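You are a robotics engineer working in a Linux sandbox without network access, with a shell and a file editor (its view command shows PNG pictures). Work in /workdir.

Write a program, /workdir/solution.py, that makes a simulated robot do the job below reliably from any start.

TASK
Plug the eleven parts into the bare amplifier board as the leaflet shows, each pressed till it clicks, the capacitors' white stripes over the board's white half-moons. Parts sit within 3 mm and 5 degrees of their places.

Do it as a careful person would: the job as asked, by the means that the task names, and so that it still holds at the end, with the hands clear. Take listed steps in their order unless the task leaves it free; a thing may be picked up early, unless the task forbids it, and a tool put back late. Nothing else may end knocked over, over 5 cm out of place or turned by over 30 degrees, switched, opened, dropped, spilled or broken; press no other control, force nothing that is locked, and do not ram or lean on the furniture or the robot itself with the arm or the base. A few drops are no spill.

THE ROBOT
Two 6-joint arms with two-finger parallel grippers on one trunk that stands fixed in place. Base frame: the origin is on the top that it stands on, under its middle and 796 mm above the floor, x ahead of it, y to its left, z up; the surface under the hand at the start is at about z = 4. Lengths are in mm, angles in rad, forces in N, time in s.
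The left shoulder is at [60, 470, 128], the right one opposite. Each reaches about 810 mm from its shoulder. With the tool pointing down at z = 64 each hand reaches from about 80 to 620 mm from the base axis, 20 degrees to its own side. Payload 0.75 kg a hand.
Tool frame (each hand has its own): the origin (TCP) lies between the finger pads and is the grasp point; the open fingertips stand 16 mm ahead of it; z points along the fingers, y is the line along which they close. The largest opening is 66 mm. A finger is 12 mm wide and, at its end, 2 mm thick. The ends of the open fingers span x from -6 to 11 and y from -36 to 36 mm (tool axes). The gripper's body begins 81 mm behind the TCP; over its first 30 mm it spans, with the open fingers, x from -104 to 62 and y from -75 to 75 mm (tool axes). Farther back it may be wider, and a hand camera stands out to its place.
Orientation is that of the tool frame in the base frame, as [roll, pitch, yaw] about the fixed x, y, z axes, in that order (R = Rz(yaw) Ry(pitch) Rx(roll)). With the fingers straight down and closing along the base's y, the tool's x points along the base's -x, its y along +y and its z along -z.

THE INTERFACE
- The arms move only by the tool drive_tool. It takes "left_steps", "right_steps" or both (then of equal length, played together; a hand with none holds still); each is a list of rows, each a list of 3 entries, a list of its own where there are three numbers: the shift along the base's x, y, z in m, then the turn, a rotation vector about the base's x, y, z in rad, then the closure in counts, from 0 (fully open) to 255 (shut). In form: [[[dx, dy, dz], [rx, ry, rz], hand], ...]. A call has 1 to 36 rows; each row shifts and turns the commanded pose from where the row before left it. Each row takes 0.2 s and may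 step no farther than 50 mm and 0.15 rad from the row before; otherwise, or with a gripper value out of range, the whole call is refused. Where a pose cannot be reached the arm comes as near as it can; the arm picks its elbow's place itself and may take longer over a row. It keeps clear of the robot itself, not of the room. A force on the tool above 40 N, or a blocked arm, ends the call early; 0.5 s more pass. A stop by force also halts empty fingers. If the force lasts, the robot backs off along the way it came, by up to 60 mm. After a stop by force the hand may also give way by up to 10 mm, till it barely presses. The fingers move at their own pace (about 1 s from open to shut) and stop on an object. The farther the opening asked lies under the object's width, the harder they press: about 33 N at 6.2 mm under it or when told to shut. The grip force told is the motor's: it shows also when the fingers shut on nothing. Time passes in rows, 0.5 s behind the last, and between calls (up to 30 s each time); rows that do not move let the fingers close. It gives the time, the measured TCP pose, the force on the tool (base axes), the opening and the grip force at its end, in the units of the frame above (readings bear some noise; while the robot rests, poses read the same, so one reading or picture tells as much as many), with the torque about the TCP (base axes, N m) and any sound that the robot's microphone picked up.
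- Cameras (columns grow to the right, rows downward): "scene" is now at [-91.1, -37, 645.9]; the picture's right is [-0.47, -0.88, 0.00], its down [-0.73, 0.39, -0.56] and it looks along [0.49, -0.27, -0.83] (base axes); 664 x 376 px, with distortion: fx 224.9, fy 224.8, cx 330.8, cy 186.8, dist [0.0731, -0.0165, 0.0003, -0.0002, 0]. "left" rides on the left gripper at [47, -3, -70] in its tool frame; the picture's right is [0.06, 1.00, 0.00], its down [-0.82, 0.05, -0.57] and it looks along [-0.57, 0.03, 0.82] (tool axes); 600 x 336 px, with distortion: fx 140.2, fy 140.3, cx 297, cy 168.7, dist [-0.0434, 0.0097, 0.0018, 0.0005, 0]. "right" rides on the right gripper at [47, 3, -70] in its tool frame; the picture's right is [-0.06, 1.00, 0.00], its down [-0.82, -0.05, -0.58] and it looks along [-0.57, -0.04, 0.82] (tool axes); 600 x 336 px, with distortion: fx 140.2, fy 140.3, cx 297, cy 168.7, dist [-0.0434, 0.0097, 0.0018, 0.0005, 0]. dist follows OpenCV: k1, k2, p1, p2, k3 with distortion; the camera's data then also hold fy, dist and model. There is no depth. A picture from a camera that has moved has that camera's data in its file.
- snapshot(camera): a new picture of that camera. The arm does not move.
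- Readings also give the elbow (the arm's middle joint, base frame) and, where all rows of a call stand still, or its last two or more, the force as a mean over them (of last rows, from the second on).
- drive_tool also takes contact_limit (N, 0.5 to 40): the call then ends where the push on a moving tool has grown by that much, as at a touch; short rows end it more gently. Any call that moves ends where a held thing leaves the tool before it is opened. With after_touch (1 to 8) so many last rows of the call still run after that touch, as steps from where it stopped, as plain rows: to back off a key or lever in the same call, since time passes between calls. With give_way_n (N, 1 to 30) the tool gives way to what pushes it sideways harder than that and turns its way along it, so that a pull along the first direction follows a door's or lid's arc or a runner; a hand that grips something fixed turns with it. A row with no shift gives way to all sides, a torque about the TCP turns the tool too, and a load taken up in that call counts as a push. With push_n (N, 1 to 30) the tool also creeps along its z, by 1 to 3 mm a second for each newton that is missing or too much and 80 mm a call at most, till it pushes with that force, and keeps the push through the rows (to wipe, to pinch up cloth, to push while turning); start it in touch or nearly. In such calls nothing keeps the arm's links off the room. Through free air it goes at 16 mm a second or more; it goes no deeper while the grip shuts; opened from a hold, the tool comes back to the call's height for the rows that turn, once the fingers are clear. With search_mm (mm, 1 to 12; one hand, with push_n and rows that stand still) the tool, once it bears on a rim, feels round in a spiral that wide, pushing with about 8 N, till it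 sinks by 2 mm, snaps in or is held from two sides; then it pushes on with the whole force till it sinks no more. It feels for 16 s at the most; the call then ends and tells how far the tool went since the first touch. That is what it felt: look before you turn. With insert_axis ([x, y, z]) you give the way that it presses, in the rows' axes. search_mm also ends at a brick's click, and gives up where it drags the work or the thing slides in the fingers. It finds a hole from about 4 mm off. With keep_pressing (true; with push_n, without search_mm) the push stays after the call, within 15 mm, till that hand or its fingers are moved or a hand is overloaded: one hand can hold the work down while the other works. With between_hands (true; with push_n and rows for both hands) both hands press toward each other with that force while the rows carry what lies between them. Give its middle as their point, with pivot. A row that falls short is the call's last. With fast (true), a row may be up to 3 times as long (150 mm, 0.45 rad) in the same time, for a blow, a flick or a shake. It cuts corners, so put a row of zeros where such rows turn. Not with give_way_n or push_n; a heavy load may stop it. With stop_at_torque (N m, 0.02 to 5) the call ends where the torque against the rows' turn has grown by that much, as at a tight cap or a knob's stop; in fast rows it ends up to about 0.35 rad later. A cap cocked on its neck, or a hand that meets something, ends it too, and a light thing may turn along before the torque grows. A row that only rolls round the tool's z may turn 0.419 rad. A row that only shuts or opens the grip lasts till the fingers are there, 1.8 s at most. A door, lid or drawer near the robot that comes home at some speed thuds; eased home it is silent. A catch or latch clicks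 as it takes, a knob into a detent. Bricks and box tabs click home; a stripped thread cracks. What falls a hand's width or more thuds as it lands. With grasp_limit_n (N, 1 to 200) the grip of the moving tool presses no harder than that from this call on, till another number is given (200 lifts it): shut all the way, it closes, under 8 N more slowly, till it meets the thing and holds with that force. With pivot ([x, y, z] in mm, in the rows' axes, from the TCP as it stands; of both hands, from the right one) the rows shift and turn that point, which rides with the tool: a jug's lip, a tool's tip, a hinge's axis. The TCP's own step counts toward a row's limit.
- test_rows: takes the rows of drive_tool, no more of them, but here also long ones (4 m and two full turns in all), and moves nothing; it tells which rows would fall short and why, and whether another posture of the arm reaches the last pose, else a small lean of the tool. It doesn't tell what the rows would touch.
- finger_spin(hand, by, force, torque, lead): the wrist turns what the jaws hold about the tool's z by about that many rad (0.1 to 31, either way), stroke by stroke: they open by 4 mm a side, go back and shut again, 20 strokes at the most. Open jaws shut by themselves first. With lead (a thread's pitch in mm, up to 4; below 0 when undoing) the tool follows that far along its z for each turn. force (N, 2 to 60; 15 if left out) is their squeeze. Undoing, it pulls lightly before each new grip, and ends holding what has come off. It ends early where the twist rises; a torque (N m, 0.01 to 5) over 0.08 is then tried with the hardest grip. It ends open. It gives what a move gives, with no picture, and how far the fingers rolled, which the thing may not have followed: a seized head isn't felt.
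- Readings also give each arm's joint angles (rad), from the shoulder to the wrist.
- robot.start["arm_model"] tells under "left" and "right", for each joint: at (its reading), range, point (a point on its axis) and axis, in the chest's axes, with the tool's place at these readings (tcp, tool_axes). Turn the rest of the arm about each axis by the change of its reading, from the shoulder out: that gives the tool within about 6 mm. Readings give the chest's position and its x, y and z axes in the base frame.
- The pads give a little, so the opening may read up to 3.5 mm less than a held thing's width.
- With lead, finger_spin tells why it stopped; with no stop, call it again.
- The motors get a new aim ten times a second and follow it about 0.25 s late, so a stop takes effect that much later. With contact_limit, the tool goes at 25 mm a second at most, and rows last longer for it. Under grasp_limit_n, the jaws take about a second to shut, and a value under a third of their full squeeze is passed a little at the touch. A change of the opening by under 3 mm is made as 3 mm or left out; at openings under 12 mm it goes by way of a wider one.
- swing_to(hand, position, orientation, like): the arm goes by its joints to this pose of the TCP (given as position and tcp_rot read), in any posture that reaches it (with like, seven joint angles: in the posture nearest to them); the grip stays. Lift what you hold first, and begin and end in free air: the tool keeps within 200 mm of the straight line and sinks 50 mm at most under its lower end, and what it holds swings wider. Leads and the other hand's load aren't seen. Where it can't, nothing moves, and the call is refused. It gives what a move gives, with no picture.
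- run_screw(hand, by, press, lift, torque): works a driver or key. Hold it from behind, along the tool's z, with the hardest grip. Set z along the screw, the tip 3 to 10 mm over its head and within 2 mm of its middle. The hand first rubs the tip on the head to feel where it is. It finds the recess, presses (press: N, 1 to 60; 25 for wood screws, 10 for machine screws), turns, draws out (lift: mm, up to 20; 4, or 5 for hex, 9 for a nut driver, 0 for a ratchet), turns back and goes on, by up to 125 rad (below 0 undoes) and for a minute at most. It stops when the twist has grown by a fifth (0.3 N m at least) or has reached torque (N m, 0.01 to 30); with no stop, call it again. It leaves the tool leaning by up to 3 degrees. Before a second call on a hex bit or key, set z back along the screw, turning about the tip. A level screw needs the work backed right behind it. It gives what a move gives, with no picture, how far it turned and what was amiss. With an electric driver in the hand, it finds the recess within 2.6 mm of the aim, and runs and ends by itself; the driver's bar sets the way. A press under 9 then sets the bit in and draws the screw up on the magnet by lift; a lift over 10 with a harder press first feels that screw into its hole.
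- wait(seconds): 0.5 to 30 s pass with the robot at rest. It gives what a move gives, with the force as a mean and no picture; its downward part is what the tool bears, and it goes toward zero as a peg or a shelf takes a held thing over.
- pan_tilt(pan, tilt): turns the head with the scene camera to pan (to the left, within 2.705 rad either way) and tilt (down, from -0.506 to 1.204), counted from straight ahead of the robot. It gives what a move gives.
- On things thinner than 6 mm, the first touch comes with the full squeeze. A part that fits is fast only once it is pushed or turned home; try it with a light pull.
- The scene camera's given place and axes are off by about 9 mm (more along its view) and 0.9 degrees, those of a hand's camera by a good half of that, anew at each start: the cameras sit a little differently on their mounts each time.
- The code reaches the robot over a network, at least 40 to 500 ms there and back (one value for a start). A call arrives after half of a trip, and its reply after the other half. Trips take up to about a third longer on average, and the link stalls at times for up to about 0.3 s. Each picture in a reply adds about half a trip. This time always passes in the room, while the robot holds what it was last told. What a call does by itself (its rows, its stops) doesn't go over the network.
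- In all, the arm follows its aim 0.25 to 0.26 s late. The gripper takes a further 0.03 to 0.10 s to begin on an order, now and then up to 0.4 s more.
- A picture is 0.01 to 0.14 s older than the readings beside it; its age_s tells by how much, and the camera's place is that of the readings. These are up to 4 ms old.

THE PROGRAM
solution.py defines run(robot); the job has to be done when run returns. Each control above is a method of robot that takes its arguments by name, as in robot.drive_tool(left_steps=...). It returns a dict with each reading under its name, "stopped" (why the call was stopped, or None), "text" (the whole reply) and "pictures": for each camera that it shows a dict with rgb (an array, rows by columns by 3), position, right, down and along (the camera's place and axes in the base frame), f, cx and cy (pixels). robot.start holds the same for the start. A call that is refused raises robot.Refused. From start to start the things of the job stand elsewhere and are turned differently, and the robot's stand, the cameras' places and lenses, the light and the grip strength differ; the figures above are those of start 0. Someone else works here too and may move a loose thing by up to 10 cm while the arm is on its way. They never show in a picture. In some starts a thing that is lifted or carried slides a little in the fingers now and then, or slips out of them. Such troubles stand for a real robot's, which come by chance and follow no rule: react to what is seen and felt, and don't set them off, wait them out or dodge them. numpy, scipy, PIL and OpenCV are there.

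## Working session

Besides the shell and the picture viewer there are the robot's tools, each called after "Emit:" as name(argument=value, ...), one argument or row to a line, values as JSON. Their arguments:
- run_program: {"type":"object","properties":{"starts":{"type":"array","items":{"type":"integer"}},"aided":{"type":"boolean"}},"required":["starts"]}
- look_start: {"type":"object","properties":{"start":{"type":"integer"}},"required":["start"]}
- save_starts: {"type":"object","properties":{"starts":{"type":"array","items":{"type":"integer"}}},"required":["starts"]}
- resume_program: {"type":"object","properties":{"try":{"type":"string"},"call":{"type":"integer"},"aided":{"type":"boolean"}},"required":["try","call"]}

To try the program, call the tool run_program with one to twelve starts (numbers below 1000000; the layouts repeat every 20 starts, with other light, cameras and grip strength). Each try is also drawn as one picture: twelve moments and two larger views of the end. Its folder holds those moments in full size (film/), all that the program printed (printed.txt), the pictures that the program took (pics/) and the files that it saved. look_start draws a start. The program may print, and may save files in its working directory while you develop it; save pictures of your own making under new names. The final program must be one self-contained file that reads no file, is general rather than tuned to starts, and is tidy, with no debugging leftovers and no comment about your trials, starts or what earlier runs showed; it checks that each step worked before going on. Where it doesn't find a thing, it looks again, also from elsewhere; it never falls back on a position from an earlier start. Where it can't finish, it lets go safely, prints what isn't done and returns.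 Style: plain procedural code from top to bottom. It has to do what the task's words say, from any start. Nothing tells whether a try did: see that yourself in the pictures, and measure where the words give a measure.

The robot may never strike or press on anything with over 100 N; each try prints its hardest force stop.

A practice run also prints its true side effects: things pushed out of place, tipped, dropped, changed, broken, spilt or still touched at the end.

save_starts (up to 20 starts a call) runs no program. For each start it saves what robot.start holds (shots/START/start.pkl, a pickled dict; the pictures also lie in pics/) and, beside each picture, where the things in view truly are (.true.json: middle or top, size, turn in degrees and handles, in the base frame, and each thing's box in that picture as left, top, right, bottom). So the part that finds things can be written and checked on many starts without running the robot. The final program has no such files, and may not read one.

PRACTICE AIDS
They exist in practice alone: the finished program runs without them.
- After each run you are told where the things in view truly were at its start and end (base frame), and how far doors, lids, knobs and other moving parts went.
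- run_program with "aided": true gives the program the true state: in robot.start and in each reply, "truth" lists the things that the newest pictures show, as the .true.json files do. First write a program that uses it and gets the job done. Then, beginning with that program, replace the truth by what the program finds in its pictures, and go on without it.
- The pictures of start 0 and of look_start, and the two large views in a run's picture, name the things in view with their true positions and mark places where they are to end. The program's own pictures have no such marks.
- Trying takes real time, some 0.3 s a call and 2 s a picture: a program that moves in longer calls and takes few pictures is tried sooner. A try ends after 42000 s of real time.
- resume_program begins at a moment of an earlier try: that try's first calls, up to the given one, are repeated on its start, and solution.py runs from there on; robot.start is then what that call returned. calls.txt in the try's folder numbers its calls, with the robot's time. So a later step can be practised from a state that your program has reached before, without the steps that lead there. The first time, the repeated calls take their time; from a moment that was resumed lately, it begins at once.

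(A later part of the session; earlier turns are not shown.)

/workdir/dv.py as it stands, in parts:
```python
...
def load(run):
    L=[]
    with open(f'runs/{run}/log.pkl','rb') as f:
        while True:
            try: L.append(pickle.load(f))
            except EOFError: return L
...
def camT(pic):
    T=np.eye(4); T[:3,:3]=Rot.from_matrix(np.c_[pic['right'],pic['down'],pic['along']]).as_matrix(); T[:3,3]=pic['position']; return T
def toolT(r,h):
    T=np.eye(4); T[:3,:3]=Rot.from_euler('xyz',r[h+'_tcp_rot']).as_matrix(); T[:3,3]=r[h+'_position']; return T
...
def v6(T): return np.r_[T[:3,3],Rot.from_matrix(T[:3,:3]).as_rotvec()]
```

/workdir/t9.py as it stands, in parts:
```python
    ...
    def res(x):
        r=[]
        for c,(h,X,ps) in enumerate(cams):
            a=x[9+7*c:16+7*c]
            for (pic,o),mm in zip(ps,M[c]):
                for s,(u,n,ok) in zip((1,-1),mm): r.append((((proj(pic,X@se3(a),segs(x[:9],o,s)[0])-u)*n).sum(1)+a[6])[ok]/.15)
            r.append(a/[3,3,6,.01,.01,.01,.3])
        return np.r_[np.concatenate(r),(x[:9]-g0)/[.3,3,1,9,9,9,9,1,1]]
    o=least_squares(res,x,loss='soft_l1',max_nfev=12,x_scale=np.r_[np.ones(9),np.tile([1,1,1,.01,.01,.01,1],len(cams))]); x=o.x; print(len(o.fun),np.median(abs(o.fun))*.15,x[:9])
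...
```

View /workdir/v/a.png

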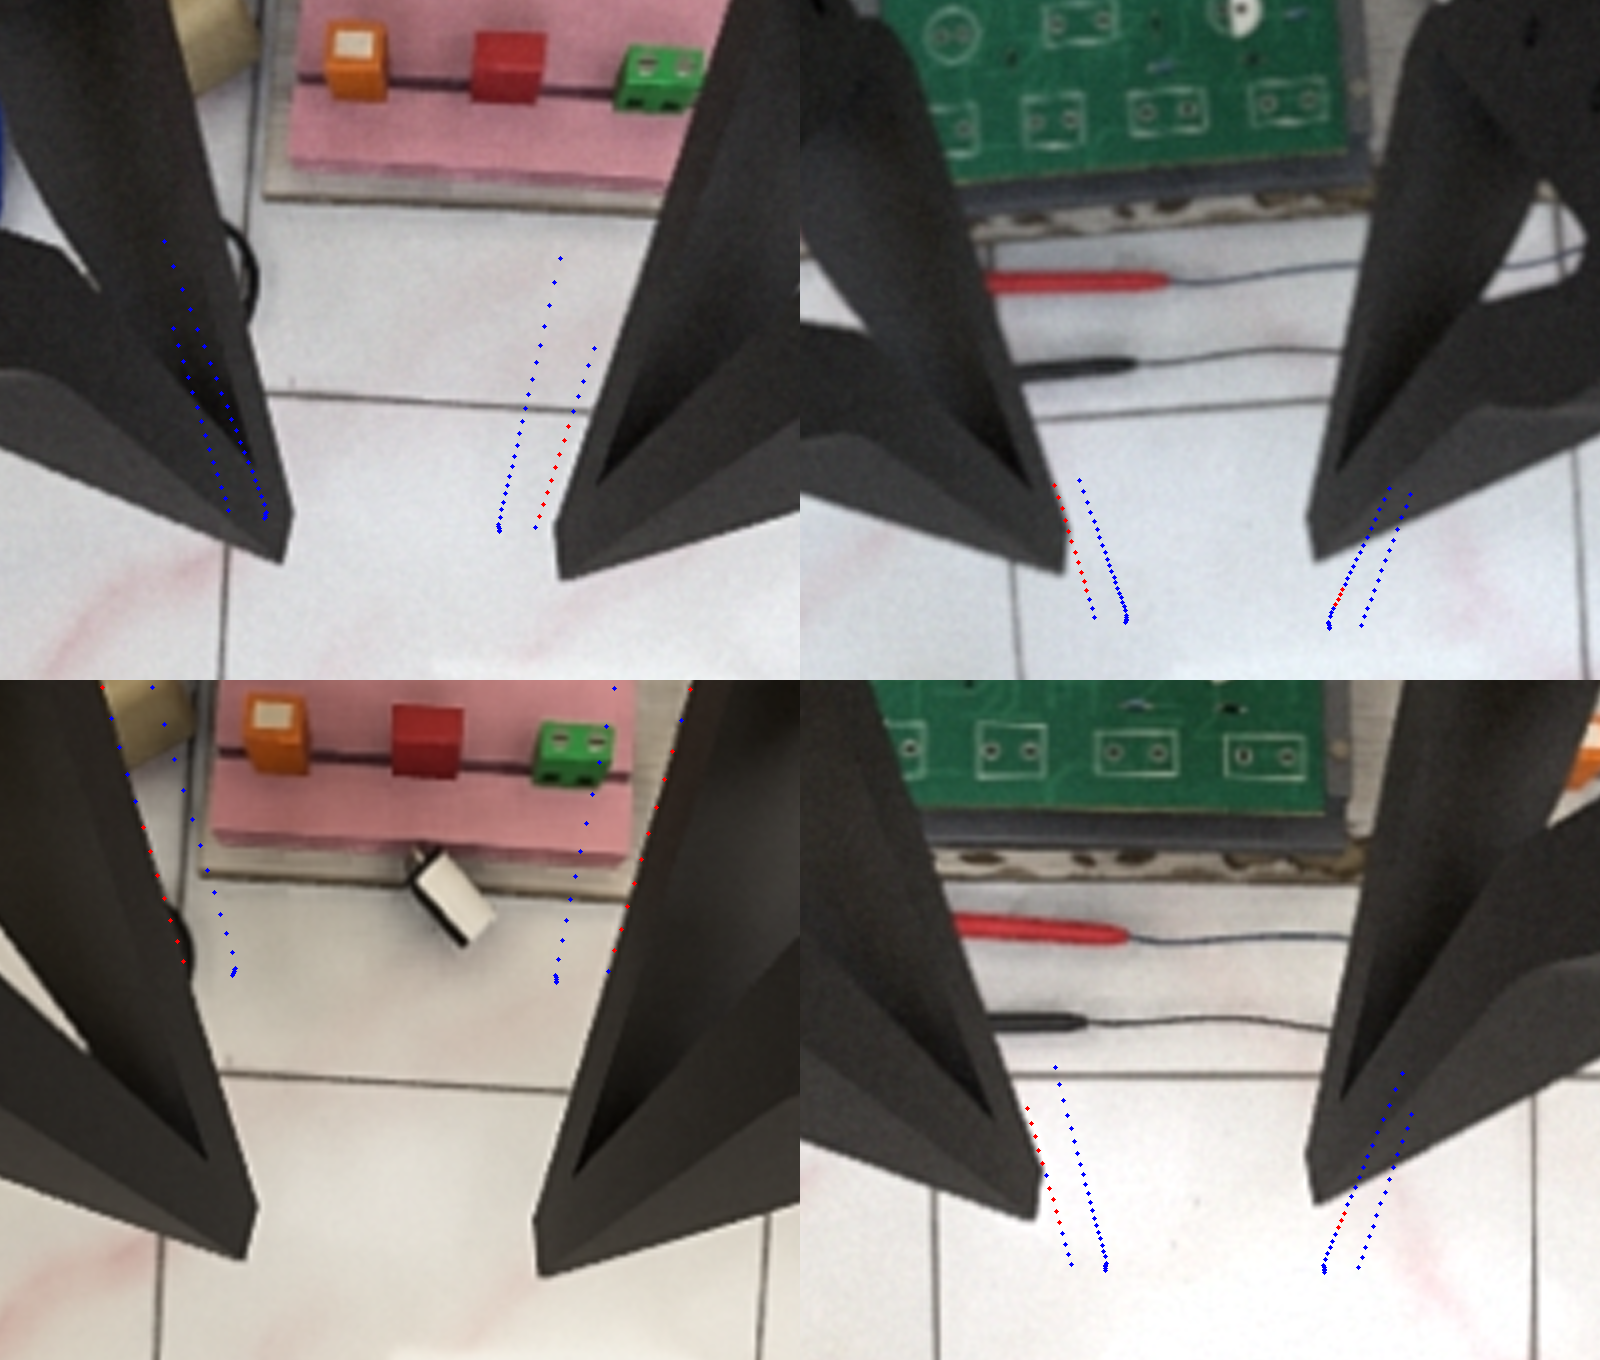

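```bash
cd /workdir && sed -i 's/\]\*-s$/]*s/' t9.py && grep -n "n=np.c_" t9.py | cut -c1-200 && python t9.py | head -14
```

```text
20:    u=proj(pic,X,P); d=proj(pic,X,P+D*1e-3)-u; d/=np.linalg.norm(d,axis=1)[:,None]; n=np.c_[d[:,1],-d[:,0]]*s
1631 0.1309099069177151 [ -0.92   8.93   0.06 -20.9    5.64  16.63  17.39   2.05  -0.  ]
1702 0.07898603524910641 [ -0.7    9.67  -0.54 -21.35   5.35  16.76  17.58   2.88   0.  ]
1702 0.07581407707476907 [ -1.4    8.87  -0.51 -21.91   5.38  16.14  17.55   2.94  -0.  ]
1697 0.07545360126574108 [ -1.4    8.89  -0.51 -21.92   5.38  16.14  17.55   2.92  -0.  ]
1701 0.07537393259469416 [ -1.4    8.88  -0.5  -21.92   5.38  16.14  17.55   2.92   0.  ]
1699 0.0754809277585018 [ -1.4    8.88  -0.5  -21.92   5.38  16.13  17.55   2.91   0.  ]
[0.29 0.36 0.18 0.42 0.13 0.37 0.12 0.29 1.  ] [0.07 0.49 0.21 0.26 0.04 0.02 0.27]
left [ 1.76 -0.92  1.67] [-0.08  0.36  0.04] -0.82 [ 47.2   -1.23 -68.7 ]
right [-4.45  1.16 -9.79] [-0.1   0.26 -0.1 ] -0.92 [ 52.24  -1.47 -77.88]
left [-3.49 -0.18  6.91] [-0.67  0.6   0.45] -0.99 [ 43.27  -6.26 -64.85]
right [-5.32 -5.53  0.71] [ 0.57 -0.33  0.08] -0.98 [ 51.73  -2.36 -65.43]
left [-3.05 -0.   -4.96] [-0.41  0.39  0.04] -0.78 [ 49.96  -6.21 -74.66]
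right [ 3.68  3.37 -0.96] [ 0.12 -0.16  0.25] -0.86 [ 44.88   6.24 -71.91]
[[  0.06  -0.82  -0.57  47.3 ]
```

View /workdir/v/a.png

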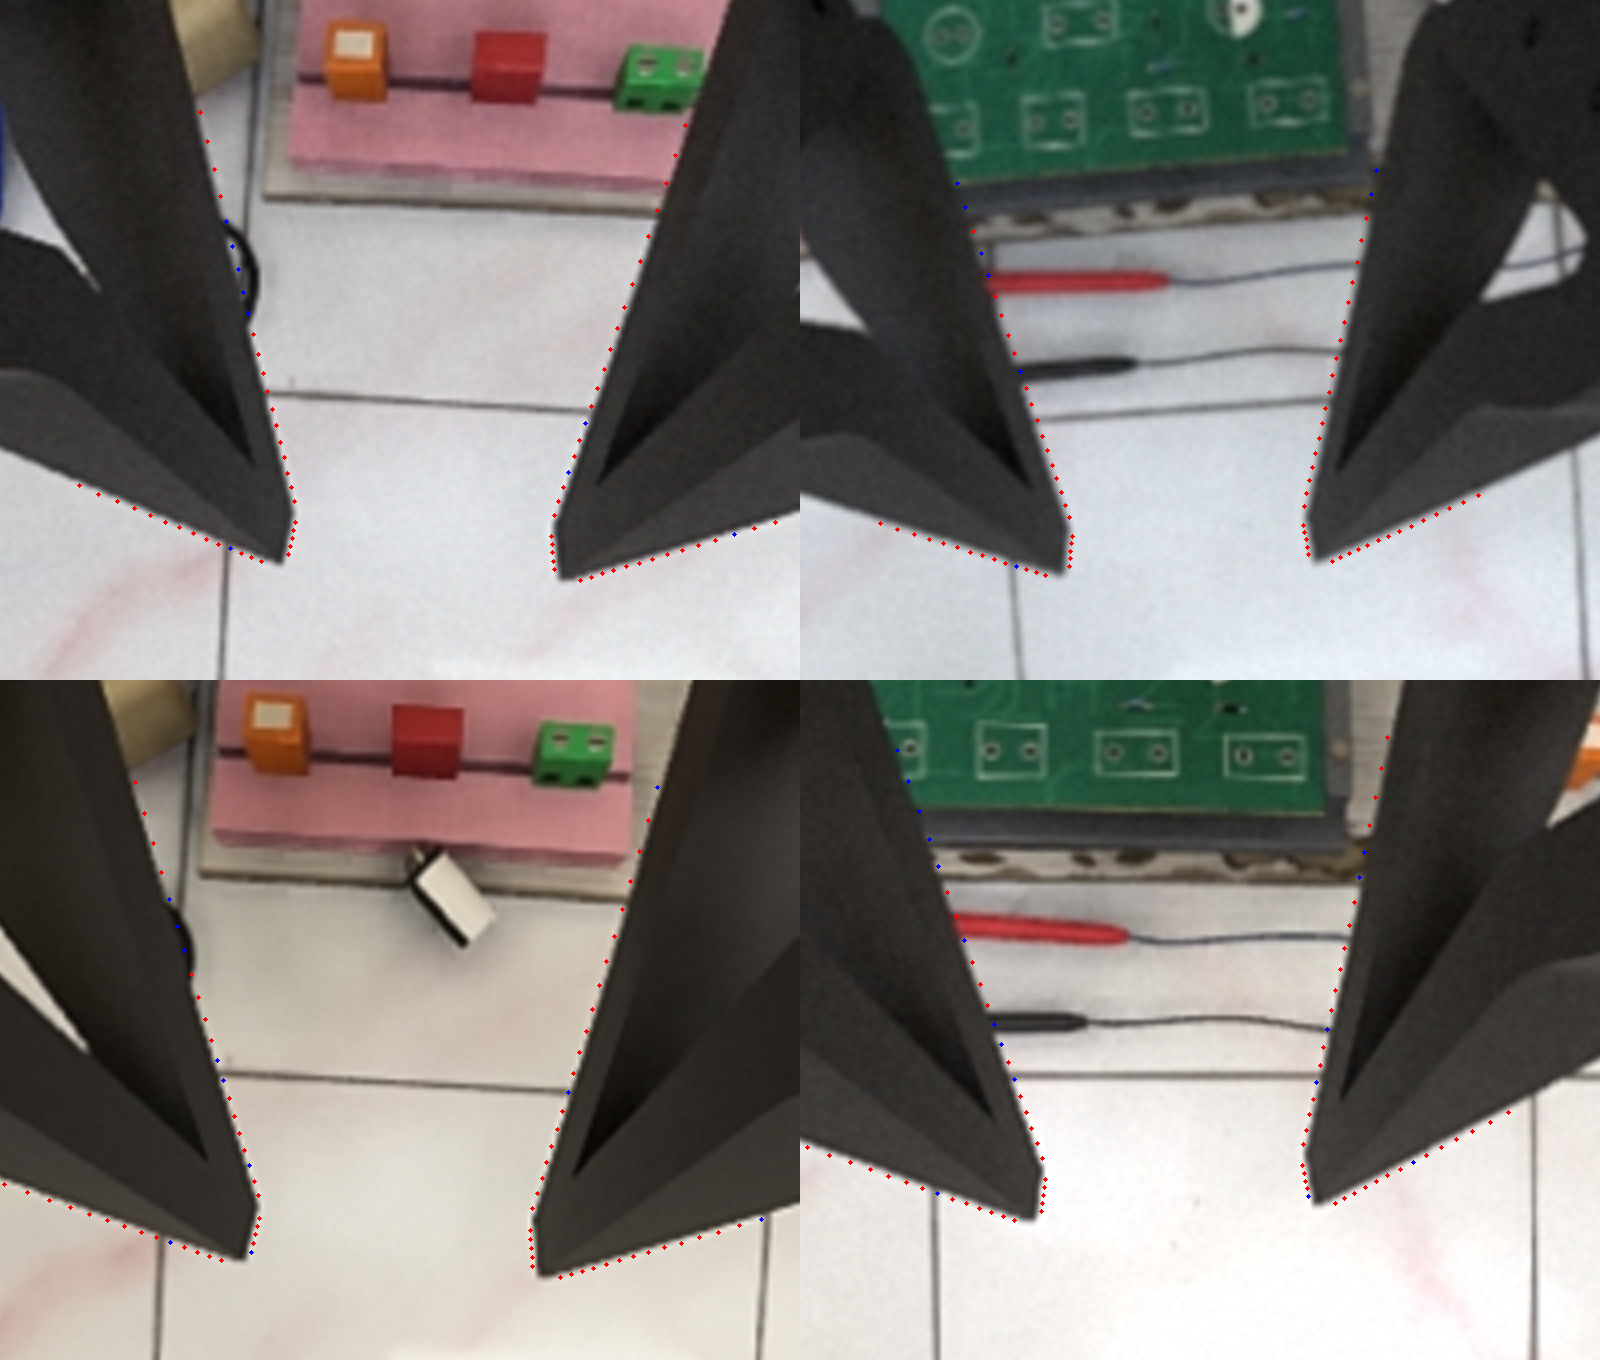

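```bash
cd /workdir && sed -i 's/\[3,3,6,.01,.01,.01,.3\]/[3,3,6,.01,.01,.01,.02]/; s/\[.3,3,1,9,9,9,9,1,1\]/[.3,3,1,9,9,9,9,3,1]/' t9.py && python t9.py | sed -n 6,13p; python t6.py; python - <<'E'
from dv import *
for h in ('left','right'):
    X=[]
    for s in range(20):
        st=pickle.load(open(f'shots/{s}/start.pkl','rb')); X.append(v6(np.linalg.inv(toolT(st,h))@camT(st['pictures'][h])))
    X=np.array(X); print(h,np.round(X.mean(0),4).tolist(),np.round(X.std(0),4).tolist())
print([ (k,v) for k,v in st['pictures']['left'].items() if k!='rgb']); print(st.keys())
E
```

```text
1700 0.08004628442504132 [ -1.39   8.23   0.1  -22.01   5.79  15.66  17.39   2.07   0.  ]
[0.29 0.3  0.02 0.42 0.03 0.34 0.12 0.14 1.  ] [0.07 0.48 0.2  0.26 0.04 0.02 0.03]
left [ 1.73 -0.76  1.7 ] [-0.05  0.38  0.04] 0.05 [ 47.06  -1.26 -68.77]
right [-4.42  1.26 -9.58] [-0.05  0.25 -0.09] -0.11 [ 52.03  -1.45 -77.76]
left [-3.49 -0.02  7.05] [-0.59  0.59  0.43] -0.02 [ 43.05  -6.24 -64.82]
right [-5.21 -5.45  0.89] [ 0.61 -0.38  0.1 ] -0.06 [ 51.55  -2.26 -65.33]
left [-3.08  0.14 -4.93] [-0.39  0.4   0.03] 0.03 [ 49.83  -6.24 -74.72]
right [ 3.7   3.5  -0.89] [ 0.15 -0.16  0.27] 0.01 [ 44.73   6.25 -71.94]
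offs 262 [0.42 1.92 2.87 0.01] [0.18 0.31 0.38 0.15 0.07 0.07]
compl 212 [0.17 1.22 3.22 0.01] [0.2  0.24 0.41 0.14 0.08 0.06]
backl 225 [0.43 1.49 3.06 0.  ] [0.16 0.29 0.36 0.15 0.08 0.06]
gravplay 252 [0.5  1.83 2.77 0.  ] [0.19 0.29 0.37 0.14 0.08 0.06]
base 122 [-0.01  0.02  1.35  0.  ] [0.12 0.16 0.33 0.11 0.08 0.06]
c+b 188 [0.22 1.04 3.43 0.  ] [0.16 0.21 0.41 0.14 0.08 0.05]
   [-0.67 -0.98  1.13  2.49 -1.1  -2.37] [ 0.    0.07 -0.15  0.6   0.28 -0.01] [-4.91  0.55 -8.16] [-0.19  0.38  0.14] [ 0.01 -0.    0.    0.    0.01  0.02] [-0. -0.  0. -0.  0. -0.] [-0. -0.  0.] [ 0.  0. -0.]
   [ 0.76  0.04 -0.92 -0.56  1.13 -0.22] [-0.    0.03  0.18 -0.33  0.05  0.09] [ 2.17 -0.67  1.91] [ 0.01  0.05 -0.07] [-0.02  0.01  0.07 -0.05  0.06 -0.04] [ 0.  0. -0. -0. -0.  0.] [ 0.  0. -0.] [-0.  0. -0.]
all 103 [-0.01  0.02  1.12  0.  ] [0.11 0.11 0.31 0.11 0.08 0.05]
   [-0.52 -0.15  0.46  2.48 -1.22 -2.31] [-0.   -0.   -0.1   0.41  0.31 -0.02] [-4.75  0.37 -7.92] [-0.23  0.33  0.11] [-0.    0.01  0.01 -0.01 -0.   -0.  ] [ 0.   -0.02  0.05 -0.    0.01 -0.04] [-0.62 -2.02 -0.77] [-0.1   0.18 -0.32]
   [ 0.58 -0.02 -0.46 -0.33  1.16 -0.5 ] [-0.    0.04  0.14 -0.13 -0.33  0.02] [ 1.99 -0.3   1.41] [-0.04  0.11 -0.06] [-0.    0.01  0.03 -0.04  0.03 -0.03] [ 0.   -0.   -0.05 -0.02  0.01 -0.  ] [ 1.31 -0.35 -0.35] [-0.48  0.11 -0.34]
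left [47.4917, -3.149, -70.7157, -0.4899, -0.4615, 1.4593] [0.5749, 0.5553, 0.23, 0.001, 0.0011, 0.0007]
right [47.4561, 2.5006, -69.2182, -0.4687, -0.4981, 1.5741] [0.6988, 0.7698, 0.1537, 0.0009, 0.0012, 0.001]
[('position', array([303. ,  41.8, 288.9])), ('right', array([-0.05,  1.  ,  0.02])), ('down', array([0.82, 0.03, 0.57])), ('along', array([ 0.57,  0.04, -0.82])), ('f', 140.2), ('cx', 297.0), ('cy', 168.7), ('fy', 140.3), ('dist', array([-0.04,  0.01,  0.  ,  0.  ,  0.  ])), ('model', 'radial'), ('age_s', 0.039)]
dict_keys(['stopped', 'text', 'clock', 'left_position', 'left_tcp_rot', 'left_force', 'left_moment', 'left_opening', 'left_finger_force', 'left_joint angles', 'left_elbow', 'right_position', 'right_tcp_rot', 'right_force', 'right_moment', 'right_opening', 'right_finger_force', 'right_joint angles', 'right_elbow', 'chest position', 'chest axes', 'head pan, tilt', 'pictures', 'arm_model'])
```

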